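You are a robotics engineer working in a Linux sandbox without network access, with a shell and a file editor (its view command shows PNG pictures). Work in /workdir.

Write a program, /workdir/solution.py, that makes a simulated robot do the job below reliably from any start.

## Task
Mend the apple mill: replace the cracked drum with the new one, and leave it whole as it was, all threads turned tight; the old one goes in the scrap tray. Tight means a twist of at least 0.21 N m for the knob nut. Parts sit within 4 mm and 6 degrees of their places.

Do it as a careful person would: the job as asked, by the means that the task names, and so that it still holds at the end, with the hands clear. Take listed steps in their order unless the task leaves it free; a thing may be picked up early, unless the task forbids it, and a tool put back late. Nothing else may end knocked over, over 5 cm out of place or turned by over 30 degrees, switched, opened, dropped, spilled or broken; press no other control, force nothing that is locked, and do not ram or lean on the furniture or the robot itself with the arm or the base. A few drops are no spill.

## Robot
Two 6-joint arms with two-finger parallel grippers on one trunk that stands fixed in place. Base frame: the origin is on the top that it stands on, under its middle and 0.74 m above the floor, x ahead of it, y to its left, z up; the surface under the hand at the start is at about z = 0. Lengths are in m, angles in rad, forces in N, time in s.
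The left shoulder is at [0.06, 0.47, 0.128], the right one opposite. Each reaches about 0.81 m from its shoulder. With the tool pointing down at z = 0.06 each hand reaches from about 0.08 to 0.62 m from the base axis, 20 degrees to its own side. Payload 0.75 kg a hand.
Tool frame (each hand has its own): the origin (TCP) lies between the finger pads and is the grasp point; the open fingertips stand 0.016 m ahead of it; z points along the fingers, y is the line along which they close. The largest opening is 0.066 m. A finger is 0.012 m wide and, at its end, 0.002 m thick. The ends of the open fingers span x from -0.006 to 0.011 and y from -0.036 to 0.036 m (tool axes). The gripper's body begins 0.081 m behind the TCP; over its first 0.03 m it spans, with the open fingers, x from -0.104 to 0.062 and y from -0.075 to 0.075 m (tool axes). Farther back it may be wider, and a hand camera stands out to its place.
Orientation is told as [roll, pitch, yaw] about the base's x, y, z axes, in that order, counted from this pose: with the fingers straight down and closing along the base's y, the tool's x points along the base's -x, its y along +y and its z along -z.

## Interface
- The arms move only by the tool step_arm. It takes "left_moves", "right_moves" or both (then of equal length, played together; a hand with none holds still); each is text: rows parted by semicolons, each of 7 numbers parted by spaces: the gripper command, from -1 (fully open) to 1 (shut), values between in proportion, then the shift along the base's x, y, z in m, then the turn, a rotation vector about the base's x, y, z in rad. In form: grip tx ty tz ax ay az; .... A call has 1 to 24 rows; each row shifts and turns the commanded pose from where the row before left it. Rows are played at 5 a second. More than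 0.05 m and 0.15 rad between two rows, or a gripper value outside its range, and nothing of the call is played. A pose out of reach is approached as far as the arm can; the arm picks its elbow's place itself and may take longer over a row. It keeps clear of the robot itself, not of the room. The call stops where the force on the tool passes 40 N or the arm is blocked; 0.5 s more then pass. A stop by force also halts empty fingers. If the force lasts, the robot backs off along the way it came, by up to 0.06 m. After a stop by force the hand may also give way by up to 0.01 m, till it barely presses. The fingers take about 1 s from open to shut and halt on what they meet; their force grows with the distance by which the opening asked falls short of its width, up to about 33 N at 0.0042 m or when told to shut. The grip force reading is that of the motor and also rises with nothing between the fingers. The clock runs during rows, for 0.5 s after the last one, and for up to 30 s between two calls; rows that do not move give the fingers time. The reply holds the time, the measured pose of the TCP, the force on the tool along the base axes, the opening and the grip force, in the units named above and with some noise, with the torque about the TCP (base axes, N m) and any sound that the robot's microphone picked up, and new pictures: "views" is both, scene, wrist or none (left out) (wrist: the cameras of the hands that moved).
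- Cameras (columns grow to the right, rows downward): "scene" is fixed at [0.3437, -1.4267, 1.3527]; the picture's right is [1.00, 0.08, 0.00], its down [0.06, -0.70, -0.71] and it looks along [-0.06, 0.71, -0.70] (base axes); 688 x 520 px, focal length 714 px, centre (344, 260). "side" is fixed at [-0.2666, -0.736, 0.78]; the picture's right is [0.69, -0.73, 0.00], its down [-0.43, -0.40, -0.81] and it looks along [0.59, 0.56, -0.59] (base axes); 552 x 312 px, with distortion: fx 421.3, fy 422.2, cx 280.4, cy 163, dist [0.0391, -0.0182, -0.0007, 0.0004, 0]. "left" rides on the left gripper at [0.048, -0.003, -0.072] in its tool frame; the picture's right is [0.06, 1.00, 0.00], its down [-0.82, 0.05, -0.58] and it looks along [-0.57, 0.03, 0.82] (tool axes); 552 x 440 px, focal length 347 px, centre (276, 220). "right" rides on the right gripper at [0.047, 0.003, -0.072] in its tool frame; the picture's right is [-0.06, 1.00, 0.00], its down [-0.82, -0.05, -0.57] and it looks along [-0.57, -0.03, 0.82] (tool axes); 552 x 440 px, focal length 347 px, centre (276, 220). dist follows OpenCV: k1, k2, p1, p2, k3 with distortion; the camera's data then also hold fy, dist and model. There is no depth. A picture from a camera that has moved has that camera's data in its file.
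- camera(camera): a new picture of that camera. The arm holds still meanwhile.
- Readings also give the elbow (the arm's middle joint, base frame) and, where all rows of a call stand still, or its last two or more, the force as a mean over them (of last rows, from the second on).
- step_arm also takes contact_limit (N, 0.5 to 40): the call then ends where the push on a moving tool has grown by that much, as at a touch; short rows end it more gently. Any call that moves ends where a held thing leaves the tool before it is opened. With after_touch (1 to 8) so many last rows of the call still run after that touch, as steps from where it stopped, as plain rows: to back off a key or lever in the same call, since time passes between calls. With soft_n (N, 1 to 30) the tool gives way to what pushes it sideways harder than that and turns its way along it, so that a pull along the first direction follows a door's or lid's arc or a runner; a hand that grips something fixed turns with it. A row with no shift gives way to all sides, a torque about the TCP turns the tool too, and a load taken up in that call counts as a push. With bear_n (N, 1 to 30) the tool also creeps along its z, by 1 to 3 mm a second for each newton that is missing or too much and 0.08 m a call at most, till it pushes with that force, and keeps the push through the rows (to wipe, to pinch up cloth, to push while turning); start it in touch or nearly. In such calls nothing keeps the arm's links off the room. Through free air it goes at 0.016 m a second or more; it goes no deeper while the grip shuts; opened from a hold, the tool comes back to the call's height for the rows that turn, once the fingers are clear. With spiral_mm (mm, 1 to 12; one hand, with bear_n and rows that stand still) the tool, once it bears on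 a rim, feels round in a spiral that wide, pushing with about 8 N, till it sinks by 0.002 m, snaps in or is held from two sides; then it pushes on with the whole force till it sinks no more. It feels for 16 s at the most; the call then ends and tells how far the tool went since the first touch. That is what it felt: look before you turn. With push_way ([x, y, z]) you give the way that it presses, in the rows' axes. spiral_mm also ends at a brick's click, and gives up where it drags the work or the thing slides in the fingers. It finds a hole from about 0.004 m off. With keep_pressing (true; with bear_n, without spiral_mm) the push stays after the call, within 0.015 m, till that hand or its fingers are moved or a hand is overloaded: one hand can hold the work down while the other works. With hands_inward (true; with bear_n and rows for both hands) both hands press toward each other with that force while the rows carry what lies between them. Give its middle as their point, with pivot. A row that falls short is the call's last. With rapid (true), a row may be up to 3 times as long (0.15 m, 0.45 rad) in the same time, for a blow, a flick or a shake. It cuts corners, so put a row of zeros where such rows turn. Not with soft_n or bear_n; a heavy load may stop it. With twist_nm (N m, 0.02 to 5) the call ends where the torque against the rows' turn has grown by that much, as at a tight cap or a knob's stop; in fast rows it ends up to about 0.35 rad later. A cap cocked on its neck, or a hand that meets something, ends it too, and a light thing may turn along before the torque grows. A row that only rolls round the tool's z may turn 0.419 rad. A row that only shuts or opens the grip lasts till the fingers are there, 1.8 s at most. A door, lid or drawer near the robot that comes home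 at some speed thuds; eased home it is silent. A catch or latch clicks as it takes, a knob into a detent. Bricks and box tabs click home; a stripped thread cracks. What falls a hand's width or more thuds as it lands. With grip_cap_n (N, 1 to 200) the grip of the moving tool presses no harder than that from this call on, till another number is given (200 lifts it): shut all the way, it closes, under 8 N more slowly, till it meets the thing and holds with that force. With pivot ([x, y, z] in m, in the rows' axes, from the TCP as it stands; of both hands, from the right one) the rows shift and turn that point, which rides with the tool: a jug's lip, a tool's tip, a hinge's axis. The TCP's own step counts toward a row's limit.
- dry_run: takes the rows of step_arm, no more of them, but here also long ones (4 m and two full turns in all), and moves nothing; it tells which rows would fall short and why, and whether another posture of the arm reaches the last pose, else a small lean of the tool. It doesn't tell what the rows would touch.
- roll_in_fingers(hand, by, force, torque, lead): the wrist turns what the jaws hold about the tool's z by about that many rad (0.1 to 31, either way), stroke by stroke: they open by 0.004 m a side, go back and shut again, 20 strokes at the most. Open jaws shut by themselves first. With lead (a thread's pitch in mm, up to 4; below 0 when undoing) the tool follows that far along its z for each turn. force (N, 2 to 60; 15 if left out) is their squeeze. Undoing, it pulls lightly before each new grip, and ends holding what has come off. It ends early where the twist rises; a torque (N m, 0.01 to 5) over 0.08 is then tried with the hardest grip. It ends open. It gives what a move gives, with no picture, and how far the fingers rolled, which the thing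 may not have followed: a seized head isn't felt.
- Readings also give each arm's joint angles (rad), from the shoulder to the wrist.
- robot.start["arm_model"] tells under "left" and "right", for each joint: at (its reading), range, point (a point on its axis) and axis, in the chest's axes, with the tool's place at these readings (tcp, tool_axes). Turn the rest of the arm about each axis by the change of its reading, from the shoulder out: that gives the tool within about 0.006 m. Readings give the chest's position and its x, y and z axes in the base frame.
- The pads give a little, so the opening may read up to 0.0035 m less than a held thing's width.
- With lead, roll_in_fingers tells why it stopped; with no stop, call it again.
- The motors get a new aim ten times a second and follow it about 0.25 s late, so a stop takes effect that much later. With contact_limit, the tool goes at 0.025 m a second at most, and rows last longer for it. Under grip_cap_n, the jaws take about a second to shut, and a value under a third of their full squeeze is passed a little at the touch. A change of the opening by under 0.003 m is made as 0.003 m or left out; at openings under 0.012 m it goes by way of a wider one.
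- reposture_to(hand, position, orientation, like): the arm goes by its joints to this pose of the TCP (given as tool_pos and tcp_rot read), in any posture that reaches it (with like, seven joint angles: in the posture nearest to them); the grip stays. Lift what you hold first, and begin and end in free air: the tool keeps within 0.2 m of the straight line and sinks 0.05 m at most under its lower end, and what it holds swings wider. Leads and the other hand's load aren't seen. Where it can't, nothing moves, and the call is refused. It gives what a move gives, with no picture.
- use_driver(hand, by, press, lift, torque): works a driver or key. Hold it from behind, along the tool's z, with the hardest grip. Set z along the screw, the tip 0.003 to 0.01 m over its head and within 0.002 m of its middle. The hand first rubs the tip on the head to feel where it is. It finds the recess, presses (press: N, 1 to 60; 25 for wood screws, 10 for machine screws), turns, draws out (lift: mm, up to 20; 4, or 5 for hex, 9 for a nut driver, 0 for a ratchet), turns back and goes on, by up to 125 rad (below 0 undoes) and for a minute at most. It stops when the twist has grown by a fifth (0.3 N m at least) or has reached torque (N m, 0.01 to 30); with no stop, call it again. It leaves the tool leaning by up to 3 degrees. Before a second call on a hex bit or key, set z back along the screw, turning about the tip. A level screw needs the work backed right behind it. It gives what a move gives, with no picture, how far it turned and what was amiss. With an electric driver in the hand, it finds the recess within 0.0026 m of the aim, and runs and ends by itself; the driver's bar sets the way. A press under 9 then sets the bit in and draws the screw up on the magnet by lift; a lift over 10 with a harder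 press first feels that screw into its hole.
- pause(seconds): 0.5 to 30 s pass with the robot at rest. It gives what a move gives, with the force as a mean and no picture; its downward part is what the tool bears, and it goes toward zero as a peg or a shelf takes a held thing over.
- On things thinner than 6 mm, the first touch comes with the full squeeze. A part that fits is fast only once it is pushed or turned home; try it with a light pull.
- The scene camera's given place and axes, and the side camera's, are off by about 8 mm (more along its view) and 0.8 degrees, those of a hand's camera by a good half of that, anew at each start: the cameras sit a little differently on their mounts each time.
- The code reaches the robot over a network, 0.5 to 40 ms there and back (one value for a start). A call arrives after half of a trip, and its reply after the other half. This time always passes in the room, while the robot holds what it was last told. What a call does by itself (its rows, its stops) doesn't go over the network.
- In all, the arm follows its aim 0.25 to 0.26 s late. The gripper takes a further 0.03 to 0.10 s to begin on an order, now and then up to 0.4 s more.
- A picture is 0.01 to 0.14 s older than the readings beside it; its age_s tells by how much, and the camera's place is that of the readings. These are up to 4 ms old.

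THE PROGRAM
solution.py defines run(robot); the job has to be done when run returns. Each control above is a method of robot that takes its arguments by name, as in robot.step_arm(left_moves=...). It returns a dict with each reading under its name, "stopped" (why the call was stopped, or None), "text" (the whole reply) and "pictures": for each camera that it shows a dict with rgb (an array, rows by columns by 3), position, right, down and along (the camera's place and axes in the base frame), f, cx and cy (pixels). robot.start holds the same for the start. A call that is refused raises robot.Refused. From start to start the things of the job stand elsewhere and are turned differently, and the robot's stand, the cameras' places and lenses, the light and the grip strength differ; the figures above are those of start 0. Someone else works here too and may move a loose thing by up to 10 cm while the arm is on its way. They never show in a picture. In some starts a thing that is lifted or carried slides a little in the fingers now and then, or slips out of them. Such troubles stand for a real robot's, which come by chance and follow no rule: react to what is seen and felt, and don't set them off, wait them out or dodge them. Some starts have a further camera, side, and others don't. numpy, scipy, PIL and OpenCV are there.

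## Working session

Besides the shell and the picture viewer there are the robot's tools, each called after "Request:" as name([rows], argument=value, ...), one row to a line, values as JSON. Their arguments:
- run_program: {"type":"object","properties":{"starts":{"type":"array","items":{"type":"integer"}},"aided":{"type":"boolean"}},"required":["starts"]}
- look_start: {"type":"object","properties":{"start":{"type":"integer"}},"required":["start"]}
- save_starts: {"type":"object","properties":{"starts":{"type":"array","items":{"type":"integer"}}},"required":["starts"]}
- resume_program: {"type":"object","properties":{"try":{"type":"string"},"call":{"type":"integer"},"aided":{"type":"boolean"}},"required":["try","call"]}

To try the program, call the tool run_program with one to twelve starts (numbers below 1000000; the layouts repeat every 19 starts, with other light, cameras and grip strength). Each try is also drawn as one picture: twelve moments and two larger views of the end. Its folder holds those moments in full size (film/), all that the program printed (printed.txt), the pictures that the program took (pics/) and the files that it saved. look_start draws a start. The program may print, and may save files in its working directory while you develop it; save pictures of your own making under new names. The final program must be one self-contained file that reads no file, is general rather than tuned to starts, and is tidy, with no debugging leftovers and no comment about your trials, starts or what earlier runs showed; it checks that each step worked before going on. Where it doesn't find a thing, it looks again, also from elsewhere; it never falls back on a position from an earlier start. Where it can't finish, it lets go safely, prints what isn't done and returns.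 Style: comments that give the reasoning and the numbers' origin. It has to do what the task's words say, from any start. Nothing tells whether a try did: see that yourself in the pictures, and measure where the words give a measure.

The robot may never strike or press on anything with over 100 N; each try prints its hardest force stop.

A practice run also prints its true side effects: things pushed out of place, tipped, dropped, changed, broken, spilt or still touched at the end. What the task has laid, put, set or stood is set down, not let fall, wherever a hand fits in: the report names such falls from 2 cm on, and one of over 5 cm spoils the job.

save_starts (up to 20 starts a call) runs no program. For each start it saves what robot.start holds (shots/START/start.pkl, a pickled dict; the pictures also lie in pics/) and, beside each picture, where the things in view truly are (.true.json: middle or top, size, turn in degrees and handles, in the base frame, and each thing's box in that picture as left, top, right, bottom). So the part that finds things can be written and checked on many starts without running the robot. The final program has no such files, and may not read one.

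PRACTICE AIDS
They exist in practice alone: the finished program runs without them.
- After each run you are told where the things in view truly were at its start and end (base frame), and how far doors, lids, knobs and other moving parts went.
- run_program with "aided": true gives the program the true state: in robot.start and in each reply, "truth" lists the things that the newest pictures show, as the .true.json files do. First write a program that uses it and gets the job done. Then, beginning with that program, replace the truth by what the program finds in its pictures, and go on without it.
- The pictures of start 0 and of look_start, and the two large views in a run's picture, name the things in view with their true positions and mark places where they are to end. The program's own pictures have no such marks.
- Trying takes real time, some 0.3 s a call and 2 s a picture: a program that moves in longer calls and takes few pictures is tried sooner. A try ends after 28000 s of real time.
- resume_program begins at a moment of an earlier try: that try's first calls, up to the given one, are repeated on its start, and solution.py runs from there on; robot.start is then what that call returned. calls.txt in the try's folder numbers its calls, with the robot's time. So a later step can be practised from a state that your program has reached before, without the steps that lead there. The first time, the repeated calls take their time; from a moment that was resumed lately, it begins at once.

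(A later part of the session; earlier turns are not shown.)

```bash
cd /workdir; cat src/f_watch.py
```

```text
# ------------------------------------------------------------------ finding and following things

# How far a thing is usually off where it should be: in its seat, by the play there; on the
# table, by how it was let go; in the hand (tool axes), by what flat pads leave free.
SEATED = spread(0.5, 0.4)
LYING = spread((2.5, 2.5, 1), (0.4, 0.4, 3))
IN_HAND = spread((1, 0.5, 1), (1, 2, 0.7))
# A part that is truly there has an edge along about two thirds of its outline.  A fit that may
# roam finds chance edges along up to half of it, and so has to be better.
LEAST_MERIT, LEAST_ROAMING_MERIT = 0.42, 0.53


class Lost(Trouble):
    """A thing that is not where it was; it is marked to be searched for."""

    def __init__(self, thing):
        super().__init__(f"the {thing.name} is not where it was")
        thing.lost = True


class Watcher(Bench):
    """Keeps what is known of the things true to the pictures."""

    def sight_mill(self, arm, view, doubted=None):
        """Corrects what the arm believes of itself, and with it the view's camera."""
        firm = [self.frame] + [part for part in (*self.caps, self.hopper) if part is not doubted and self.is_home(part)]
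        seen = locate(view, joined(firm), SAME, 2 * view.doubt_at(SAME), self.bodies(firm))
        if seen.share < 0.5 or seen.count < 25:
            return False
        arm.learn(view, seen)
        view.doubt = carried(seen.cov, SAME, view.camera)
        return True

    def is_home(self, thing):
        """Is it in its seat in the mill, with some of the task's 4 mm and 6 degrees to spare?"""
        if thing.holder or not self.in_mill(thing):
            return False
        seat = thing.place.seat
        shift, twist = change_to(thing.pose, seat).reshape(2, 3)
        axis = seat[:3, :3] @ thing.kind.axis
        if not axis.any():
            return np.linalg.norm(shift) < 3.3 and np.linalg.norm(twist) < 4 * DEG
        return np.linalg.norm(shift) < 3.3 and thing.pose[:3, :3] @ thing.kind.axis @ axis > np.cos(4 * DEG)

    def expected(self, view, thing):
        """Where a thing should show in a view, how far it may be off in the usual way, and how
        much farther after a slide or a push."""
        if thing.holder:
            where = thing.holder.tool @ thing.gripped
            cov = carried(IN_HAND, thing.holder.tool, where)
            more = 15 * cov + spread(2, 1)
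        elif self.is_home(thing):
            # Only its slide along its axis and its roll are kept from the last look.
            seat = thing.place.seat
            axis = seat[:3, :3] @ thing.kind.axis
            where = nudged(seat, (change_to(thing.pose, seat).reshape(2, 3) @ np.outer(axis, axis)).ravel())
            cov, more = SEATED + view.doubt_at(where), spread(4, 3)
        else:
            # The table tells a thing's tilt better than a picture does, unless it lies on something else.
            where = thing.kind.levelled(thing.pose) if thing.kind.ways else flattened(thing.pose)
            tilt = 3 if where is thing.pose else 0.3
            cov, more = LYING + view.doubt_at(where), spread((10, 10, 3), (tilt, tilt, 10))
        axis = where[:3, :3] @ thing.kind.axis
        free = np.kron(np.diag([1.0, 4 * DEG]) ** 2, np.outer(axis, axis))
        return where, cov + free, more + 15 * free

    def follow(self, view, thing, doubting=False):
        """Fits a thing where it should be, and again with room for a slide or a push, which is
        believed only if it fits clearly better.  What is home in the mill stays there, and is
        doubted only on request.  Tells whether the thing was seen."""
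        (where, cov, more), shape, others = self.expected(view, thing), thing.kind.shape, self.bodies([thing])
        spins, home = [SAME] if thing.sure else thing.kind.spins, self.is_home(thing)
        seen = usual = max((locate(view, shape, where @ spin, cov, others) for spin in spins), key=lambda fit: fit.merit)
        if doubting or not home:
            unusual = locate(view, shape, where if thing.sure else usual.pose, cov + more, others)
            if unusual.merit > max(usual.merit + (0.15 if home else 0.08), LEAST_ROAMING_MERIT):
                seen = unusual
        if seen.merit < LEAST_MERIT:
            return False
        found = min((seen.pose @ twin for twin in thing.kind.twins), key=lambda alike: apart(alike, where)[1])
        thing.pose = inv(thing.holder.tool) @ found if thing.holder else found
        if thing.holder and (seen is not usual or not thing.sure):
            thing.gripped = thing.pose
        thing.sure = True
        return True

    def watch(self, arm, thing):
        """One look for all that a step depends on: the mill, what the hand holds, and the thing
        that it goes to.  What sits in the mill may be too hidden to be seen; a loose thing has to show."""
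        view = arm.look()
        if self.in_mill(thing):
            self.sight_mill(arm, view)
        if arm.held:
            self.follow(view, arm.held)
        if thing not in (None, self.frame) and not self.follow(view, thing) and not (self.is_home(thing) or thing.faint):
            raise Lost(thing)
        return view

    def watch_table(self, arm, spot):
        """Sees that nothing has been moved to where the held part is to stand."""
        view, thing = self.watch(arm, None), arm.held
        reach = np.linalg.norm((apply(spot, thing.kind.shape.corners) - spot[:3, 3])[:, :2], axis=1).max() + 20
        cells = np.mgrid[-reach:reach:3, -reach:reach:3, 0:1].T[0]
        points = (cells + spot[:3, 3] * (1, 1, 0)).reshape(-1, 3)
        pixels = view.project(points)[0]
        strange = (sample(view.looks[OTHER], pixels[None])[0] < 128) & view.shows(pixels) & np.isinf(view.cast(pixels, self.bodies())[0])
        strange = strange.reshape(cells.shape[:2]) & (np.linalg.norm(cells, axis=2) < reach)
        # A known thing may show a few mm beside its place; the smallest part leaves 15 cells after that is pared off.
        if cv2.erode(np.uint8(strange), None).sum() > 10:
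            self.shunned = np.vstack([self.shunned, points[strange.ravel()]])
            raise Stopped(f"something lies where the {thing.name} was to stand")

    def vantages(self, thing, guess, nearest):
        """Poses from which a hand has a good view of a thing at a guessed pose, each from
        another side.  A hand that holds something looks past it."""
        shape, points = thing.kind.shape, self.obstacles([arm.held for arm in self.arms])
        target, marks = apply(guess, shape.middle), apply(guess, shape.skin[0][::len(shape.skin[0]) // 30])
        options = []
        for arm, heading, slant in itertools.product(self.arms, range(0, 360, 30), (10, 30, 45)):
            for aside, farther in itertools.product((-24, 24) if arm.held else (0,), (0, 50, 110)):
                tool = looking(target, nearest + farther, heading, slant, aside)
                if np.isfinite(arm.effort(tool)) and self.clearance(points, arm, tool, arm.opening, arm.held) > 25:
                    eye = (tool @ arm.mount)[:3, 3]
                    hidden = np.any([other.cast(apply(inv(where), eye), (marks - eye) @ where[:3, :3])[0] < 0.98
                                     for other, where in self.bodies([thing, arm.held])], 0)
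                    # A view from straight above tells little of a thing's height.
                    cost = arm.effort(tool) + 20 * hidden.mean() + farther / 50 + (slant < 20) + apart(tool, arm.tool)[0] / 300
                    options.append((cost, arm, heading, tool))
                    break
        used = []
        for _, arm, heading, tool in sorted(options, key=lambda option: option[0]):
            if all(abs(wrapped(heading - other, 360)) > 50 for other in used) and self.can_go(arm, tool):
                used.append(heading)
                yield arm, tool

    def can_go(self, arm, goal):
        try:
            return bool(self.route(arm, goal))
        except Trouble:
            return False

    def sees(self, arm, thing):
        """A look with no trust in where a thing was put."""
        view = arm.look()
        if self.in_mill(thing):
            self.sight_mill(arm, view, thing)
        if not self.follow(view, thing, doubting=True):
            return False
        thing.place = thing.place_at(thing.pose)
        return True

    def inspect(self, thing):
        """A close look, which also tells which way round a thing lies."""
        for arm, tool in itertools.islice(self.vantages(thing, thing.pose, 110 + 1.4 * thing.kind.shape.radius), 2):
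            self.travel(arm, tool)
            if self.sees(arm, thing):
                return
        raise Lost(thing)

    @staticmethod
    def best_fit(shape, guesses, views, others):
        """Of some rough poses, the one that comes to fit the views best; None if none fits them."""
        best, most = None, LEAST_MERIT
        for where in guesses:
            # A guess is good to a few cells of the chart that it was taken from.
            cov, seen = spread([max(shape.radius / 12, 5)] * 2 + [3], (3, 3, 7)), []
            # Each view starts from what the one before it found, so they have to agree.
            for view in sorted(views, key=lambda view: -len(Outline(view, shape, where, others).points))[:3]:
                seen.append(locate(view, shape, where, cov + view.doubt_at(where), others))
                if seen[-1].merit > LEAST_MERIT:
                    where, cov = seen[-1].pose, seen[-1].cov + view.doubt_at(where) + SEATED
            merit = np.average([fit.merit for fit in seen], weights=[fit.count / max(fit.share, 0.01) + 1 for fit in seen])
            if merit > most:
                best, most = where, merit
        return best

    def find(self, thing, views, middle, radius, guesses=()):
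        """Looks for a thing on the table within `radius` of `middle`, and at some further poses.
        What sits in it goes along with it."""
        riders = [part for part in self.parts if part.place and part.place.host is thing and not part.holder]
        shape, others = thing.kind.shape, self.bodies([thing, *riders])
        on_table = likely_poses(views, shape, thing.kind.rests, middle, radius, others, 6)
        found = self.best_fit(shape, [*on_table, *guesses], views, others)
        if found is None:
            return False
        if not thing.kind.ways:
            found = flattened(found)
            # Of two poses that only a close look tells apart, the one nearer its last is taken.
            if thing.pose is not None:
                found = min((found @ spin for spin in thing.kind.spins), key=lambda where: apart(where, thing.pose)[1])
        for part in riders:
            part.pose = found @ inv(thing.pose) @ part.pose
        thing.pose, thing.place, thing.sure, thing.lost = found, thing.place_at(found), False, False
        return True

    def search(self, thing):
        """Looks for a thing that was moved or has fallen: round its last place first, from side
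        after side, and then all over the table."""
        last, views = thing.pose, []
        # What fell may have stayed on anything below where it was.
        height = apply(last, thing.kind.shape.corners)[:, 2].min()
        below = [shifted(last, -fall * Z) for fall in np.arange(0, max(height - 5, 1), 10)]
        middle = last[:3, 3] * (1, 1, 0)
        for arm, tool in self.vantages(thing, below[len(below) // 2], 280 + thing.kind.shape.radius):
            self.travel(arm, tool)
            views.append(arm.look())
            if len(views) > 1 and self.find(thing, views, middle, 170, below):
                return
        views += [view for arm in self.arms for turn_by in (0, 50) for view in self.sweep(arm, turn_by)]
        if not self.find(thing, views, apply(self.trunk.pose, 300 * X), 500):
            raise Trouble(f"the {thing.name} is nowhere to be seen")

    def make_sure(self, thing):
        """Learns where a thing is: by a close look, and if that misses it by a search."""
        if not thing.lost:
            with suppress(Lost):
                return self.inspect(thing)
        last = thing.pose
        if thing.place and not self.in_mill(thing):
            # It has most likely gone along with what it sits in.
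            self.make_sure(thing.place.host)
        self.search(thing)
        self.inspect(thing)
        thing.faint = apart(thing.pose, last)[0] < 8

    def near_hands(self):
        """The small loose things that a push of 10 cm could have brought into a hand's way."""
        return [thing for thing in (*self.parts, self.new_drum, self.block)
                if not (thing.holder or thing.place)
                and any(np.linalg.norm((thing.pose - arm.tool)[:2, 3]) < 170 + thing.kind.shape.radius for arm in self.arms)]

    # -- the first look round

    def find_mill(self):
        """Puts the robot roughly into the mill's frame, by the fixed cameras; if they fail, again
        with the arms out of their way, and last by the hands' own."""
        mill, robot = joined([self.frame, *self.parts]), [(ROBOT, SAME)]
        pictures = {name: picture for name, picture in self.robot.start["pictures"].items() if name in ("scene", "side")}
        for attempt in range(3):
            views = [View(picture, View(picture).table_tint()) for picture in pictures.values()]
            if attempt == 2:
                views = [view for arm in self.arms for view in self.sweep(arm, 0)]
            guesses = likely_poses(views, mill, [SAME], (300, 0), 450, robot, 6)
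            found = self.best_fit(mill, [guess @ side for guess in guesses for side in turns(Z, 90)], views, robot)
            if found is not None:
                self.trunk.pose = inv(flattened(found))
                return
            for arm in self.arms:
                arm.slide(above((300, arm.side * 500, 330)), 25)
            pictures = {name: self.robot.camera(camera=name)["pictures"][name] for name in pictures}
        raise Trouble("the mill is nowhere to be seen")

    def glance(self, arm, target, distance, heading, slant):
        """A view from high up, with the heading counted in the robot's frame."""
        self.travel(arm, arm.within_reach(looking(target, distance, heading + yaw_of(self.trunk.pose) / DEG, slant)))
        view = arm.look()
        arm.tint = arm.tint + 0.3 * view.table_tint(self.trunk.pose)
        return view

    def calibrate(self, arm):
        """Views of the mill from several sides, till three in a row agree."""
        arm.begin(self.trunk.pose)
        views, agreed = [], 0
        for heading, slant in ((90, 25), (45, 30), (130, 30), (70, 12), (110, 35), (20, 25), (150, 15), (90, 35)):
            views.append(self.glance(arm, 70 * Z, 390, -arm.side * heading, slant))
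            if not arm.mount_mark:
                arm.seat_camera()
                arm.place_camera(views[-1])
            agreed = agreed + 1 if self.sight_mill(arm, views[-1]) else 0
            if agreed == 3:
                return views
            if not agreed:
                arm.begin(self.trunk.pose)
        raise Trouble(f"the {arm.name} hand's camera does not make out the mill")

    def sweep(self, arm, turn_by):
        """Views that together cover an arm's half of the table."""
        return [self.glance(arm, apply(self.trunk.pose, (x, arm.side * y, 0)), 470, arm.side * (heading + turn_by), slant)
                for x, y, heading, slant in ((470, 260, 0, 30), (300, 260, 0, 15), (110, 200, -150, 25))]

    def survey(self):
        self.find_mill()
        for arm in self.arms:
            arm.begin(self.trunk.pose)
            arm.anchor()
        for _ in range(2):
            views = {arm: self.calibrate(arm) + self.sweep(arm, 0) for arm in self.arms}
            # But for its wheel, which an arm may have hidden so far, the mill is the same from both ends.
            if any(locate(view, WHEEL, *self.expected(view, self.wheel)[:2], self.bodies([self.wheel])).merit > LEAST_MERIT
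                   for view in sum(views.values(), [])):
                break
            self.trunk.pose = turned(Z, 180) @ self.trunk.pose
        else:
            raise Trouble("the mill's handwheel is nowhere to be seen")
        # By now both shoulders are known to a few mm, and the trunk stands between them.
        left, right = (apply(arm.base, arm.shoulder) for arm in self.arms)
        facing = turned(Z, np.arctan2(right[0] - left[0], left[1] - right[1]) / DEG)
        self.trunk.pose = pose((left + right) / 2 * (1, 1, 0)) @ facing @ pose(-self.arms[0].shoulder * X)
        for turn_by in (50, None):
            for arm in self.arms:
                for view in views[arm]:
                    arm.place_camera(view)
            for thing in self.loose:
                if thing.pose is None:
                    self.find(thing, sum(views.values(), []), apply(self.trunk.pose, 300 * X), 500)
            if turn_by is None or all(thing.pose is not None for thing in self.loose):
                break
            for arm in self.arms:
                views[arm] += self.sweep(arm, turn_by)
        for thing in (self.tray, self.block, self.new_drum):
            if thing.pose is None:
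                raise Trouble(f"the {thing.name} is nowhere to be seen")
```

```bash
cd /workdir; cat src/g_work.py; cat mk.sh exp17.py harness.py
```

```text
# ------------------------------------------------------------------ handling

PITCH = 1.25          # of the studs' thread, by how far a nut rises in a turn
THREAD = 8.0          # how far a nut rises before it is free
STROKE = 2.75         # the wrist rolls so far to either side: seven of the head's eight lobes in all
# The task asks for 0.21 N m.  The reading holds up to 0.1 N m of the wrist's own friction, and the
# lobes begin to slip in the fingers from about 0.4 N m on.
TIGHT = 0.42
# Where a part is tried next if it does not go in: the same spot once more, then round about it.
FEELING = [(0, 0)] * 2 + [(size * np.cos(angle), size * np.sin(angle)) for size in (1.0, 1.9)
                          for angle in np.array([0, 180, 90, 270, 45, 225, 135, 315]) * DEG]


class Mechanic(Watcher):
    """Takes parts out of their places and puts them into others."""

    # -- taking

    def pick(self, thing, move):
        arm, grasp, thing.grasp = move.arm, move.grasp, move.grasp
        self.travel(arm, arm.within_reach(thing.pose @ grasp.tool @ pose(-HOVER * Z)))
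        self.watch(arm, thing)
        arm.open_to(grasp.opening)
        arm.slide(arm.within_reach(thing.pose @ grasp.tool @ pose(-16 * Z)), 7)
        self.watch(arm, thing)
        if thing in self.nuts and thing.place:
            self.unscrew(arm, thing)
        else:
            tool = thing.pose @ grasp.tool
            arm.slide(tool, 4)
            arm.settle(tool, tool[:3, 2], 0.7)
            # The pads centre the part between them; the rest of the hand's miss stays.
            miss = (inv(arm.tool) @ tool)[:3, 3] * (1, 0, 1)
            self.close_on(arm, thing)
            self.hold(arm, thing, pose(miss) @ inv(grasp.tool))
        self.withdraw(arm)

    @staticmethod
    def close_on(arm, thing, force=200):
        arm.open_to(0, grip_cap_n=force)
        if abs(arm.opening - thing.grasp.width) > 2.5 + 0.04 * thing.grasp.width:
            found, thing.sure = arm.opening, False
            arm.open_to(thing.grasp.opening)
            raise Trouble(f"the fingers closed to {found:.0f} mm, which is not the {thing.name}'s width")

    @staticmethod
    def hold(arm, thing, gripped):
        arm.held, thing.holder, thing.pose, thing.gripped = thing, arm, gripped, gripped

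    def withdraw(self, arm):
        """Draws the held part straight out of its place, or lifts it off the table.  One that
        jams is let go, so that it can settle and be taken anew."""
        thing, place = arm.held, arm.held.place
        if place is None:
            return arm.slide(arm.within_reach(shifted(arm.tool, 20 * Z)), 4, free=False)
        left = place.depth + 6 + (thing.where - place.seat)[:3, 3] @ place.inward
        goal = arm.within_reach(shifted(arm.tool, -max(left, 0) * place.inward))
        with suppress(Stopped):
            arm.slide(goal, 4, free=False)
        if (arm.tool - goal)[:3, 3] @ place.inward > 7:
            self.let_go(arm)
            thing.sure = False
            raise Trouble(f"the {thing.name} does not come free")
        thing.place = None

    # -- putting

    def put(self, thing, move):
        arm, place = move.arm, move.place
        thing.pose, thing.gripped = thing.pose @ inv(move.twin), thing.gripped @ inv(move.twin)
        planned, first = thing.pose, place.origin @ move.local

        def goal(back=0.0, aside=0.0):
            where = place.origin @ move.local
            return pose(where[:3, 3] + aside - back * place.inward, (where if place.turning else first)[:3, :3])

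        if place.host is None:
            self.travel(arm, arm.within_reach(goal(CROSSING) @ inv(thing.pose)))
            self.watch_table(arm, first)
        self.travel(arm, arm.within_reach(goal(place.depth + 25) @ inv(thing.pose)))
        self.watch(arm, place.host)
        if planned[2, :3] @ thing.pose[2, :3] < np.cos(10 * DEG):
            raise Trouble(f"the {thing.name} has turned in the fingers")
        if thing in self.nuts and place.host:
            self.start_thread(arm, place, goal)
            self.screw(arm, thing)
        else:
            (self.set_down if place.tip is None else self.slot_in if place is self.slot else self.insert)(arm, place, goal)
            self.let_go(arm)
        self.back_off(arm)
        self.check(arm, thing, place)

    def line_up(self, arm, place, goal, back, aside):
        """Holds the part's tip before its seat until a look finds it there."""
        thing = arm.held
        for _ in range(3):
            tool = goal(back, aside) @ inv(thing.pose)
            if apart(tool, arm.tool)[0] > 5:
                arm.slide(tool, 4)
            arm.settle(tool, place.inward, 0.35, apply(thing.pose, place.tip or (0, 0, 0)))
            self.watch(arm, place.host)
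            miss = apply(thing.where - goal(back, aside), place.tip or (0, 0, 0))
            if np.linalg.norm(np.cross(miss, place.inward)) < (0.5 if place.tip else 1.0) and apart(thing.where, goal())[1] < 1.5:
                break
        thing.place = place

    def set_down(self, arm, place, goal):
        """Lowers the held part until the hand stays behind its aim."""
        thing = arm.held
        if place.host:
            self.line_up(arm, place, goal, place.depth + 4, 0)
        arm.slide(goal(10) @ inv(thing.pose), 4)
        for back in (4, 0, -4, -8, -12):
            tool = goal(back) @ inv(thing.pose)
            arm.slide(tool, 2, free=False)
            if (tool - arm.tool)[:3, 3] @ place.inward > 3:
                return
        raise Trouble(f"nothing bears the {thing.name}")

    def insert(self, arm, place, goal):
        """Pushes the held part home in short steps with a look after each: a part that catches
        gives way in the fingers long before the soft arm feels it."""
        thing, level = arm.held, place.depth
        for aside in FEELING @ np.linalg.svd([place.inward])[2][1:]:
            if level > place.depth - 3:
                self.line_up(arm, place, goal, place.depth + 4, aside)
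            else:
                arm.slide(goal(level + 4, aside) @ inv(thing.pose), 2, free=False)
            for back in (*np.arange(level - 6, 3, -9), -place.push):
                arm.slide(goal(back, aside) @ inv(thing.pose), 2, free=False)
                self.watch(arm, place.host)
                level = apply(goal() - thing.where, place.tip) @ place.inward
                if level > max(back + 3.5, 2.2):
                    break
            else:
                return
            level = min(level, place.depth)
        raise Trouble(f"the {thing.name} does not go in")

    def slot_in(self, arm, place, goal):
        """The slot is only 1.2 mm wider than the wheel.  Leaning, the rim has one low edge, which finds
        the slot from 2 mm off; that edge is drawn against the slot's side, and the wheel is righted."""
        wheel = arm.held

        def leaning(back=0.0, aside=0.0, lean=15):
            foot, (along, across) = goal(-WHEEL_RADIUS)[:3, 3], place.origin[:3, :2].T
            return pose(foot + aside * across + back * Z) @ turned(along, lean) @ shifted(goal(), -foot)

        self.line_up(arm, place, leaning, place.depth + 5, 3.5)
        for step in ((place.depth, 3.5), (place.depth - 2, -1.5), (place.depth - 6, -1.2, 7), (-place.push, -0.3, 0)):
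            arm.slide(leaning(*step) @ inv(wheel.pose), 2, free=False)
        self.watch(arm, place.host)
        if (wheel.where - goal())[2, 3] > 4:
            raise Trouble(f"the {wheel.name} does not go into the slot")

    @staticmethod
    def let_go(arm):
        thing = arm.held
        thing.pose, thing.holder, arm.held = thing.where, None, None
        # Easing the push first keeps the hand from springing at the part as it opens.
        arm.follow([arm.q], 2, free=False)
        arm.open_to(thing.grasp.opening)

    @staticmethod
    def back_off(arm):
        arm.slide(arm.within_reach(arm.tool @ pose(-HOVER * Z)), 7)
        arm.open_to(WIDEST)

    def check(self, arm, thing, place):
        """Sees that a part has stayed where it was put.  If it does not seem so, a look from
        elsewhere is to decide.  A nut that was felt to come tight need not show."""
        left = thing.pose, thing.place
        if not self.sees(arm, thing):
            thing.sure = thing.tight
        elif place.host and not self.has_arrived(thing, place):
            (thing.pose, thing.place), thing.sure = left, False

    # -- the knob nuts

    @staticmethod
    def roll(arm, angle, lead=0.0, step=0.39, **options):
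        """Rolls the wrist, clockwise from above, and goes down by `lead` mm a turn."""
        change = arm.joints_for(shifted(arm.tool, -lead * angle / (2 * np.pi) * Z)) - arm.joints_for(arm.tool)
        change[5] = -arm.side * angle
        arm.play([arm.aim + change * share for share in np.linspace(0, 1, 1 + int(np.ceil(abs(angle) / step)))[1:]], **options)

    def grip_nut(self, arm, nut, rise, roll, force=200):
        """Winds the open fingers back to `roll` and shuts them on a nut that stands `rise` above its seat.
        The height is reckoned and not taken from the hand, which would creep down on the hopper."""
        nut.pose, nut.sure, nut.tight = shifted(nut.place.seat, rise * Z), False, False
        self.roll(arm, roll + arm.side * arm.aim[5])
        tool = above(nut.pose[:3, 3] + NUT_GRIP * Z)
        tool = tool @ turned(Z, (roll + arm.side * arm.joints_for(tool)[5]) / DEG)
        if apart(tool, arm.tool)[0] > 6:
            arm.slide(tool, 4)
        arm.settle(tool, -Z, 1.2, tries=3)
        self.close_on(arm, nut, force)

    @staticmethod
    def comes_off(arm):
        """A light pull: 6 mm of aim are about 20 N.  The hand goes back if the nut holds."""
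        aim, height = arm.aim, arm.tool[2, 3]
        arm.slide(shifted(arm.tool, 6 * Z), 4, free=False)
        if arm.tool[2, 3] - height > 3:
            return True
        arm.play([aim])
        return False

    def unscrew(self, arm, nut):
        rise = float(np.clip((nut.pose - nut.place.seat)[2, 3], 0, THREAD))
        for _ in range(14):
            self.grip_nut(arm, nut, rise, STROKE)
            self.roll(arm, -2 * STROKE, PITCH)
            rise = min(rise + PITCH * STROKE / np.pi, THREAD)
            if self.comes_off(arm):
                return self.hold(arm, nut, inv(nut.grasp.tool))
            arm.open_to(42)
        raise Trouble("a knob nut does not come off")

    def start_thread(self, arm, place, goal):
        """Sets the held nut on its stud and turns it until it holds against a pull."""
        nut = arm.held
        self.roll(arm, -STROKE + arm.side * arm.aim[5])
        for aside in FEELING[:10] @ np.eye(3)[:2]:
            yaw = turned(Z, yaw_of(nut.where) / DEG)
            self.line_up(arm, place, lambda *where: goal(*where) @ yaw, place.depth + 5, aside)
            tool = goal(THREAD - 2.5, aside) @ yaw @ inv(nut.pose)
            arm.slide(tool, 2, free=False)
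            # With its foot on the stud, a nut that sits askew swivels straight in the fingers.
            arm.slide(nudged(tool, np.r_[(goal(0, aside) - tool)[:2, 3], 0, swing(tool[:3, 2], -Z)]), 2, free=False)
            self.roll(arm, 2 * STROKE, PITCH)
            if not self.comes_off(arm):
                return self.let_go(arm)
            self.roll(arm, -2 * STROKE)
        raise Trouble("a knob nut does not take the thread")

    def screw(self, arm, nut):
        """Runs a nut down with a light grip until it bears, then tightens it with the full one."""
        rise = THREAD - PITCH * STROKE / np.pi
        for _ in range(12):
            self.grip_nut(arm, nut, rise, -STROKE, 15)
            try:
                self.roll(arm, 2 * STROKE, PITCH, 0.39 if rise > 2.5 else 0.23, twist_nm=0.15)
            except Stopped:
                arm.open_to(42)
                self.tighten(arm, nut, rise)
            arm.open_to(42)
            if nut.tight:
                return
            rise = max(rise - PITCH * STROKE / np.pi, 0)
        raise Trouble("a knob nut does not come tight")

    def tighten(self, arm, nut, rise):
        """The wrist's motor gives 9 N m for each rad that it is kept from its aim, so steps of
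        0.012 rad raise the twist by 0.1 N m at most."""
        self.grip_nut(arm, nut, rise, 0)
        for _ in range(60):
            self.roll(arm, 0.012 if arm.torque[2] > 0.12 else 0.03)
            if arm.torque[2] > TIGHT:
                nut.pose, nut.tight = nut.place.seat, True
                return self.roll(arm, -0.03)

    # -- whole moves

    def has_arrived(self, thing, place):
        if thing.holder or thing.place is not (place if place.host else None):
            return False
        if place.host is None:
            return thing.pose[2, 2] > np.cos(10 * DEG)
        return not self.in_mill(thing) or self.is_home(thing) and (thing.tight or thing not in self.nuts)

    def plan(self, thing, place):
        """The next move toward a place: straight there if it can be; else to the block or the
        table for a new grip, as nearly upright as can be."""
        in_block = [spare for spare in thing.places if spare.host is self.block and spare not in (place, thing.place)]
        for target in itertools.chain([place], in_block, (self.free_table(thing, rest) for rest in thing.kind.rests)):
            if move := self.choose(thing, target):
                return move
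        raise Trouble(f"no arm can take the {thing.name} where it is to go")

    def clear_hands(self):
        """Gets the hands out of whatever a move that failed has left them in."""
        for arm in self.arms:
            if arm.has_dropped():
                arm.held.lost = True
                self.let_go(arm)
            elif arm.held and arm.held.place:
                self.withdraw(arm)
            elif not arm.held and arm.grip == 1:
                arm.open_to(arm.opening + 12)
            if not arm.held and arm.grip > -1:
                self.back_off(arm)

    def bring(self, thing, place):
        """Gets a part from wherever it is to a place.  After a trouble it begins again from what it then sees."""
        suspects = []
        if place.host and place not in thing.places:
            thing.places.append(place)
        for _ in range(12):
            try:
                self.clear_hands()
                while suspects:
                    with suppress(Trouble):
                        self.make_sure(suspects.pop())
                for needed in (place.host, thing):
                    if needed and not needed.holder and (needed.lost or not needed.sure):
                        self.make_sure(needed)
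                if self.has_arrived(thing, place):
                    return
                if not thing.holder:
                    self.pick(thing, self.plan(thing, place))
                self.put(thing, self.plan(thing, place))
            except Trouble as trouble:
                print(f"Trying again: {trouble}.")
                # What was in the way may be a thing that someone has moved.
                suspects = self.near_hands() if isinstance(trouble, Stopped) else []
        raise Trouble(f"the {thing.name} could not be put in its place")

    def steps(self):
        """The leaflet's order backwards, and then forwards with the new drum."""
        return [*((part, TABLE_TOP) for part in (*self.nuts, self.hopper)),
                (self.wheel, self.slot), (self.ring, self.pocket), *((cap, TABLE_TOP) for cap in self.caps),
                (self.old_drum, self.scrap), (self.new_drum, self.old_drum.place),
                *((cap, cap.place) for cap in self.caps),
                *((part, replace(part.place, host=self.new_drum)) for part in (self.ring, self.wheel)),
                *((part, part.place) for part in (self.hopper, *self.nuts))]

    def stand_clear(self):
        """Sets down anything that is still held, at worst just where the hand is, and takes the hands away."""
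        with suppress(Trouble):
            self.clear_hands()
        for arm in self.arms:
            with suppress(Trouble):
                if arm.held:
                    self.put(arm.held, self.plan(arm.held, TABLE_TOP))
            with suppress(Trouble):
                if arm.held:
                    arm.follow(arm.line(shifted(arm.tool, -(lowest_point(arm, arm.tool) + 5) * Z)), 4, free=False, contact_limit=15)
            with suppress(Trouble):
                if arm.held:
                    self.let_go(arm)
                self.clear_hands()
                self.rest(arm)


def run(robot):
    mechanic = Mechanic(robot)
    steps = mechanic.steps()
    try:
        mechanic.survey()
        while steps:
            mechanic.bring(*steps[0])
            del steps[0]
        # The cracked drum is the one thing that has lain loose since it was put in its place.
        steps, mechanic.old_drum.sure = [(mechanic.old_drum, mechanic.scrap)], False
        mechanic.bring(*steps[0])
        print("The mill is mended, and the cracked drum lies in the scrap tray.")
    except Trouble as trouble:
        print(f"Giving up: {trouble}.  Not done:")
        for thing, place in steps:
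            print(f"  the {thing.name} to the {place.host.name if place.host else 'table'}")
    mechanic.stand_clear()
#!/bin/sh
# mk.sh [experiment.py [checkpoint.pkl]] -> solution.py   (no args: the final file)
if [ -z "$1" ]; then cat src/*.py > solution.py; else
cat src/*.py harness.py > solution.py
if [ -n "$2" ]; then python3 -c "
import sys,zlib,base64
f=sys.argv[1]; print('STATE=%r\nSTATE_N=%s'%(base64.b64encode(zlib.compress(open(f,'rb').read())).decode(),f[:-4].split('_')[-1]))" $2 >> solution.py; else echo "STATE=None" >> solution.py; fi
cat $1 >> solution.py; fi
python3 -m py_compile solution.py
def run(robot): job(robot)


# ---- dev harness (never part of the final file)
import pickle, base64, zlib, time, io, traceback
np.set_printoptions(precision=1, suppress=True, linewidth=220)
class Proxy:
    def __init__(s, robot, n=0): s._r, s.n, s.start, s.Refused, s.log, s.truth, s.t = robot, n, robot.start, robot.Refused, [], {}, 0; s.note(robot.start)
    def note(s, r):
        if r.get('truth'):
            for k in {t['name'] for t in r['truth']}: s.truth[k] = [t for t in r['truth'] if t['name'] == k]
            s.fresh = r['truth']
        s.last = r; s.t = r.get('t', s.t)
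    def __getattr__(s, k):
        f = getattr(s._r, k)
        def g(**a):
            s.n += 1
            r = f(**a); s.note(r)
            odd = [l for l in r['text'].split('\n') if l and not l.startswith(('t:', 'left_', 'right_', 'chest', 'truth', 'stops so far')) and 'joints allow' not in l]
            if k != 'camera' and (odd or r['stopped']): say('   !!', k, r['stopped'], ' | '.join(odd)[:400])
            return r
        return g
RB = [None]; LOG = []
def say(*a): LOG.append('%d ' % RB[0].n + ' '.join(map(str, a))); open('log.txt', 'a').write(LOG[-1] + '\n')
_print = print
def print(*a): say('PRINT', *a); _print(RB[0].n, *a)
class _P(pickle.Pickler):
    def persistent_id(s, o):
        if isinstance(o, Proxy): return 'robot'
        if isinstance(o, (Shape, Kind)) or o is SAME:
            for k, v in globals().items():
                if v is o: return 'g:' + k
        if isinstance(o, type) and globals().get(o.__name__) is o and o.__module__ == Arm.__module__: return 'g:' + o.__name__
        if isinstance(o, dict) and 'pictures' in o: return 'start'
        if isinstance(o, View): return 'none'
def checkpoint(name, state):
    b = io.BytesIO(); _P(b).dump(state); open(f'ck_{name}_{RB[0].n}.pkl', 'wb').write(b.getvalue()); say('CHECKPOINT', name)
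def restore(robot):
    class U(pickle.Unpickler):
        def persistent_load(s, k): return robot if k == 'robot' else robot.start if k == 'start' else None if k == 'none' else globals()[k[2:]]
    robot.n = STATE_N
    return U(io.BytesIO(zlib.decompress(base64.b64decode(STATE)))).load()
def d6(c): return np.r_[c[:3], c[3:] / DEG]
def f1(v): return '[' + ' '.join('%.1f' % x for x in np.ravel(v)) + ']'
def p6(t): return f1(np.r_[t[:3, 3], Rotation.from_matrix(t[:3, :3]).as_euler('xyz') / DEG])
M = [None]
def truth_of(thing, near):
    """true centre in the mill frame (aided runs)"""
    name = {'hopper': 'wooden hopper'}.get(thing.name, thing.name)
    ts = [t for t in getattr(RB[0], 'fresh', []) if t['name'] == name and 'centre' in t]
    if not ts or M[0] is None: return ''
    c = apply(near, thing.kind.shape.middle); t = min(ts, key=lambda t: np.linalg.norm(np.array(t['centre']) * 1000 - M[0] - c))
    return 'err %s y%s t%s' % (f1(c - np.array(t['centre']) * 1000 + M[0]), t['yaw'], t.get('tilt'))
def wrap(cls, name, before=None, after=None):
    f = getattr(cls, name)
    def g(self, *a, **k):
        st = before(self, *a, **k) if before else None
        r = f(self, *a, **k)
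        if after: after(self, r, st, *a, **k)
        return r
    setattr(cls, name, g)
CUR = {}; FITS = []
def flush_view():
    if CUR: pickle.dump(dict(CUR, camera=CUR['view'].camera, doubt=CUR['view'].doubt, view=None), open('view_%04d_%s.pkl' % (CUR['n'], CUR['arm']), 'wb'))
def _looked(arm, view, st):
    CUR.clear(); CUR.update(view=view, n=RB[0].n, png=cv2.imencode('.png', view.rgb)[1], f=view.f, centre=view.centre, blind=np.packbits(view.blind), tint=arm.tint, arm=arm.name, tool=arm.tool, opening=arm.opening, q=arm.q, marks=[], fits=[], truth=RB[0].last.get('truth'), m=M[0]); flush_view()
wrap(Arm, 'look', after=_looked)
_locate = locate
def locate(view, shape, where, cov, others=(), tries=3):
    s = _locate(view, shape, where, cov, others, tries); FITS.append((s, where, cov, shape, others)); return s
def shape_name(shape): return next((k for k, v in globals().items() if v is shape), None)
def note_fit(view, fit, pose_now):
    s, where, cov, shape, others = fit
    if CUR.get('view') is view:
        CUR['marks'].append(Outline(view, shape, pose_now, others, gap=6).pixels)
        CUR['fits'].append(dict(shape=shape_name(shape), where=where, cov=cov, pose=pose_now, merit=s.merit, others=[(shape_name(o), w) for o, w in others])); flush_view()
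def _milled(b, r, st, arm, view, *a):
    s = FITS[-1][0]; say('  mill', arm.name[0], 'ok' if r else 'NO', '%.2f/%d' % (s.share, s.count), 'jump', f1(d6(change_to(arm.tool, st)))); note_fit(view, FITS[-1], SAME if r else s.pose); FITS.clear()
wrap(Watcher, 'sight_mill', lambda b, arm, view, *a: arm.tool, _milled)
def _followed(b, r, st, view, thing, doubting=False):
    before, n = st; us = FITS[:n]; u = max(us, key=lambda f: f[0].merit); w = FITS[-1][0]
    ref = thing.holder.tool[:3, :3] if thing.holder else np.eye(3); c = change_to(thing.where, before).reshape(2, 3) @ ref
    say('  %s %s' % ('held' if thing.holder else 'see', thing.name), 'ok' if r else 'NO', '%.2f/%d %.2f' % (u[0].merit, u[0].count, w.merit if len(FITS) > n else 0), 'WIDE' if len(FITS) > n and w.merit > u[0].merit + .08 else '', 'd', f1(d6(c.ravel())), truth_of(thing, thing.where), ' '.join('%.2f' % f[0].merit for f in us) if n > 1 else '')
    note_fit(view, u, thing.where if r else u[0].pose); FITS.clear()
wrap(Watcher, 'follow', lambda b, view, thing, *a, **k: (FITS.clear(), (thing.where, 1 if thing.sure else len(thing.kind.spins)))[1], _followed)
def _fitted(shape, r, st, *a):
    say('  find', shape_name(shape), None if r is None else p6(r), ' '.join('%.2f' % f[0].merit for f in FITS)); FITS.clear()
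wrap(Watcher, 'best_fit', lambda *a: FITS.clear(), _fitted); Watcher.best_fit = staticmethod(Watcher.best_fit)
def _chose(b, r, st, thing, place, *a, **k):
    if r is None: return say(' choose', thing.name, 'NONE') if place.poses else None
    arm = r.arm; g = place.origin @ r.local @ r.twin @ r.grasp.tool; s = thing.where @ r.grasp.tool
    say(' choose', thing.name, '->', place.host.name if place.host else 'table', arm.name, 'from', p6(s), 'e%.1f' % arm.effort(s), 'to', p6(g), 'e%.1f' % arm.effort(g), '%.1fs' % (time.process_time() - st))
wrap(Bench, 'choose', lambda *a, **k: time.process_time(), _chose)
for _n in ('inspect', 'search'): wrap(Watcher, _n, lambda b, thing, _n=_n: say(' ' + _n, thing.name))
wrap(Bench, 'go', after=lambda b, r, st, arm, goal: say('  went', arm.name[0], p6(goal), 'miss', f1(d6(change_to(arm.tool, goal)))))
def begin(robot):
    robot = RB[0] = Proxy(robot)
    h = robot.truth.get('wooden hopper')
    if h and not STATE: M[0] = np.array(h[0]['centre']) * 1000 * [1, 1, 0]
    return robot
wrap(Mechanic,'close_on',after=lambda arm,r,st,thing,*a:say('  closed %.1f'%arm.opening,'F %.0f'%arm.squeeze)); Mechanic.close_on=staticmethod(Mechanic.close_on)
wrap(Arm,'slide',after=lambda arm,r,st,goal,speed=6,free=True:None if free else say('  push miss',f1(d6(change_to(arm.tool,goal))),'F',f1(arm.force)))
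wrap(Mechanic,'roll',after=lambda arm,r,st,angle,*a,**k:say('  roll %.3f'%angle,'tq %.2f lag %.3f z %.1f open %.1f'%(arm.torque[2],arm.aim[5]-arm.q[5],arm.tool[2,3],arm.opening),f1(arm.force)) if arm.grip>0 else None); Mechanic.roll=staticmethod(Mechanic.roll)
def job(robot, trick=None):
    """the job with checkpoints; trick(b, k, steps) may return True to end"""
    import resource
    robot=begin(robot); t0=time.process_time(); k=-1
    try:
        if STATE: b,M[0],k0,steps=restore(robot)
        else: b=Mechanic(robot); steps=b.steps()+[(b.old_drum,b.scrap)]; b.survey(); k0=0
        for k,(part,place) in enumerate(steps):
            if k<k0: continue
            checkpoint('s%02d'%k,(b,M[0],k,steps)); say('STEP',k,part.name,'t',robot.t,'rss',resource.getrusage(0).ru_maxrss//1024)
            if trick and trick(b,k,steps): break
            if k==16: part.sure=False
            b.bring(part,place)
        b.stand_clear()
        print('DONE t',robot.t,'cpu %.0f'%(time.process_time()-t0))
    except Exception as e: say('FAILED step',k,traceback.format_exc()[-1500:]); _print('FAILED',k,repr(e))
```

```bash
cd /workdir; cat fake.py; ls runs | tail -12; df -h . | tail -1; cat steps.py | head -30
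```

```text
"""logic-only fake: python3 fake.py LAYOUT SEED [p_drop p_move]; exercises planning + recovery code paths"""
import sys,traceback,glob,json,pickle,time
exec(open('lib.py').read().replace("os.path.dirname(os.path.abspath(__file__))","'/workdir'"))
class R: Refused=KeyError
def world(s):
    r=R(); r.start=pickle.load(open(f'shots/{s}/start.pkl','rb')); b=Mechanic(r); T={}
    for f in glob.glob(f'shots/{s}/pics/*.true.json'):
        tr=json.load(open(f))
        for t in (tr if isinstance(tr,list) else tr.get('things',tr)):
            if 'centre' in t: T[t['name']]=t
    m=np.array(T['wooden hopper']['centre'])*1000*[1,1,0]; b.trunk.pose=pose(-m)
    def at(t,shape,dy,z=0):
        w=turned(Z,t['yaw']+dy); return pose((np.array(t['centre'])*1000-m-apply(w,shape.middle))*(1,1,0)+z*Z)@w
    get=lambda k:next((t for n,t in T.items() if k in n),None)
    b.tray.pose=pose((175,260,0)); b.block.pose=pose((-25,-262,0))
    b.stand.pose=at(get('stand'),STAND,90); d=get('new drum'); b.new_drum.pose=at(d,NEW_DRUM,90,d['centre'][2]*1000)@turned(Y,11.25)
    lf=get('leaflet'); b.leaflet.pose=at(lf,LEAFLET,0) if lf else pose((330,-340,0))@turned(Z,-90)
    if abs(wrapped(yaw_of(b.leaflet.pose)+np.pi/2))>1: b.leaflet.pose=b.leaflet.pose@turned(Z,round((-90-yaw_of(b.leaflet.pose)/DEG)/90)*90)
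    for a in b.arms: a.begin(b.trunk.pose); a.mount_mark=1
    return b
N=[0]; V=False
def say(*a):
    if V: print(N[0],*a)
def simulate(s,seed,pd,pm,only=None):
    b=world(s); rng=np.random.default_rng(seed); W={t:t.pose.copy() for t in (*b.parts,*b.loose,b.frame)}; H={}; ev=[]; N[0]=0
    Arm.friction=lambda s,q:(np.zeros(6),np.ones(6)*1e-6); Arm.anchor=lambda s:setattr(s,'aim',s.q)
    def free(t,w):
        pts=np.vstack([apply(W[o],o.kind.shape.skin[0]) for o in W if o is not t and not (o.place and o.place.host is t)]+[apply(b.trunk.pose,ROBOT.skin[0])]); pts=pts[pts[:,2]<200]
        return cKDTree(pts[:,:2]).query(apply(w,t.kind.shape.skin[0])[:,:2])[0].min()>8
    def play(arm,aims,**o):
        N[0]+=1; arm.aim=aims[-1]; arm.q=aims[-1].copy(); assert arm.allowed(arm.q),('limits',arm.q)
        if arm.grip<1: arm.opening=(1-arm.grip)*33; H.pop(arm,None)
        elif arm not in H:
            t=CURT[0]; near=apart(W[t],t.pose)[0]<5 and not arm.held; arm.opening=t.grasp.width if near else 0
            if near: H[arm]=(t,inv(arm.tool)@W[t])
        if arm in H:
            t,rel=H[arm]; w=arm.tool@rel; low=apply(w,t.kind.shape.corners)[:,2].min(); back=max(-low,0)*Z
            if t.place and arm.held:
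                a=min((t.place.origin@l-w)[:3,3]@t.place.inward for l in t.place.poses)
                if a<0: back=a*t.place.inward
            if back.any(): arm.q=arm.joints_for(shifted(arm.tool,back))
            W[t]=arm.tool@rel
            if arm.held and not t.place and len(aims)>5 and rng.random()<pd and (only is None or only in t.name):
                for _ in range(300):
                    k=rng.integers(len(t.kind.rests)); w=pose(W[t][:3,3]*(1,1,0)+rng.normal(size=3)*(50,50,0))@turned(Z,rng.uniform(0,360))@t.kind.rests[k]
                    if free(t,w): W[t]=w; del H[arm]; arm.opening=0; ev.append(f'drop {t.name} r{k}'); say(ev[-1],w[:3,3]); break
        if len(aims)>5 and rng.random()<pm:
            c=[t for t in W if (t.kind.ways or t is b.block) and not t.holder and not t.place and t not in [h[0] for h in H.values()]]; t=c[rng.integers(len(c))]
            for _ in range(50):
                d=unit(rng.normal(size=3)*(1,1,0))*rng.uniform(30,100); w=shifted(W[t],d)
                if free(t,w) and np.linalg.norm((arm.tool-W[t])[:3,3])>150:
                    for o in W:
                        if o.place and o.place.host is t and not o.holder: W[o]=shifted(W[o],d)
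                    W[t]=w; ev.append(f'move {t.name}'); say(ev[-1],w[:3,3]); break
        if arm.has_dropped(): raise Trouble(f"the {arm.held.name} has slipped out of the fingers")
    Arm.play=play
    class Vw(View):
        def __init__(s,arm): s.f,s.centre,s.size,s.camera,s.doubt,s.joints=347,np.array([276,220.]),np.array([552,440]),arm.tool@arm.mount,spread(.5,.1),arm.q; s.blind=np.zeros((440,552),bool); s.looks=np.full((1,440,552),255,np.uint8)
        def table_tint(s,*a): return np.zeros(3)
    def look(arm): N[0]+=1; return Vw(arm)
    Arm.look=look; Watcher.sight_mill=lambda *a:True
    def vis(view,t):
        p,d=view.project(apply(W[t],t.kind.shape.skin[0][::7])); return (view.shows(p)&(d>20)).mean()>.1
    def loc(view,shape,where,cov,others=(),tries=3):
        for t in W:
            if t.kind.shape is shape and vis(view,t):
                for tw in t.kind.twins:
                    c=change_to(W[t]@tw,where)
                    if c@np.linalg.solve(cov+spread(.5,.5),c)<16: return Sighting(W[t]@tw,spread(.2,.2),None,None,.9,100)
        return Sighting(where,cov,None,None,.1,5)
    def likely(views,shape,rests,middle,radius,bodies,number): return [W[t] for t in W if t.kind.shape is shape and np.linalg.norm((W[t][:3,3]-middle)[:2])<radius and not any(sh is shape and apart(w,W[t])[0]<8 for sh,w in bodies)]
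    globals().update(locate=loc,likely_poses=likely)
    CURT=[None]
    def unscrew(s,arm,nut):
        s.grip_nut(arm,nut,0,0); W[nut]=arm.tool@inv(nut.grasp.tool); H[arm]=(nut,inv(nut.grasp.tool)); s.hold(arm,nut,inv(nut.grasp.tool))
    def start_thread(s,arm,place,goal):
        n=arm.held; s.line_up(arm,place,goal,place.depth+5,0); arm.slide(goal(8)@inv(n.pose)); s.let_go(arm)
    def screw(s,arm,nut): W[nut]=nut.pose=nut.place.seat; nut.tight=True
    Mechanic.unscrew,Mechanic.start_thread,Mechanic.screw=unscrew,start_thread,screw
    ch=CH
    def choose(s,t,p):
        r=ch(s,t,p)
        if r and t.holder: ev.append('%s>%s'%(t.name.split()[-1],p.host.name.split()[-1] if p.host else 'table')) if p.host is not CURT[1].host else None
        if r: say(' choose',t.name,p.host and p.host.name,r.arm.name,'e %.1f %.1f'%(r.arm.effort(t.where@r.grasp.tool),r.arm.effort(p.origin@r.local@r.twin@r.grasp.tool)))
        return r
    Bench.choose=choose
    try:
        for k,(t,p) in enumerate(b.steps()):
            CURT[:]=t,p; say('STEP',k,t.name); b.bring(t,p)
        b.stand_clear(); res='DONE'
    except Trouble as e:
        res=f'FAIL {k} {e}: {LAST[0]}'; b.stand_clear()
    except Exception: res='CRASH '+traceback.format_exc()[-700:]
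    return f'{s} {seed} {res} n={N[0]} {ev}'
CH=Bench.choose; LAST=['']; _p=print
def print(*a):
    if a and str(a[0]).startswith('Trying'): LAST[0]=a[0]; V and _p(N[0],*a)
    else: _p(*a,flush=True)
if __name__=='__main__':
    a=sys.argv[1:]; L=range(19) if a[0]=='all' else list(map(int,a[0].split(','))); V=len(L)==1
    for s in L: t0=time.time(); print(simulate(s,int(a[1])+s,float(a[2]),float(a[3]),*a[4:]),'%.0fs'%(time.time()-t0))
036_start7
036_start9
037_start0
037_start1
037_start13
037_start14
037_start15
037_start16
037_start17
037_start18
037_start8
037_start9
/dev/vda        252G  3.9G   78G   5% /
import glob,re,sys
for d in sorted(glob.glob(f'runs/{sys.argv[1]}*')):
    try: L=open(d+'/log.txt').read().split('\n')
    except: continue
    n=[int(l.split()[0]) for l in L if re.match(r'\d+ STEP',l)]+[int(L[-2].split()[0]) if L[-2][:1].isdigit() else 0]
    print('%-8s'%d.split('start')[1],' '.join('%3d'%(b-a) for a,b in zip([0]+n,n)))
print('         srv nut nut hop whl rng cap cap old new cap cap rng whl hop nut nut')
```

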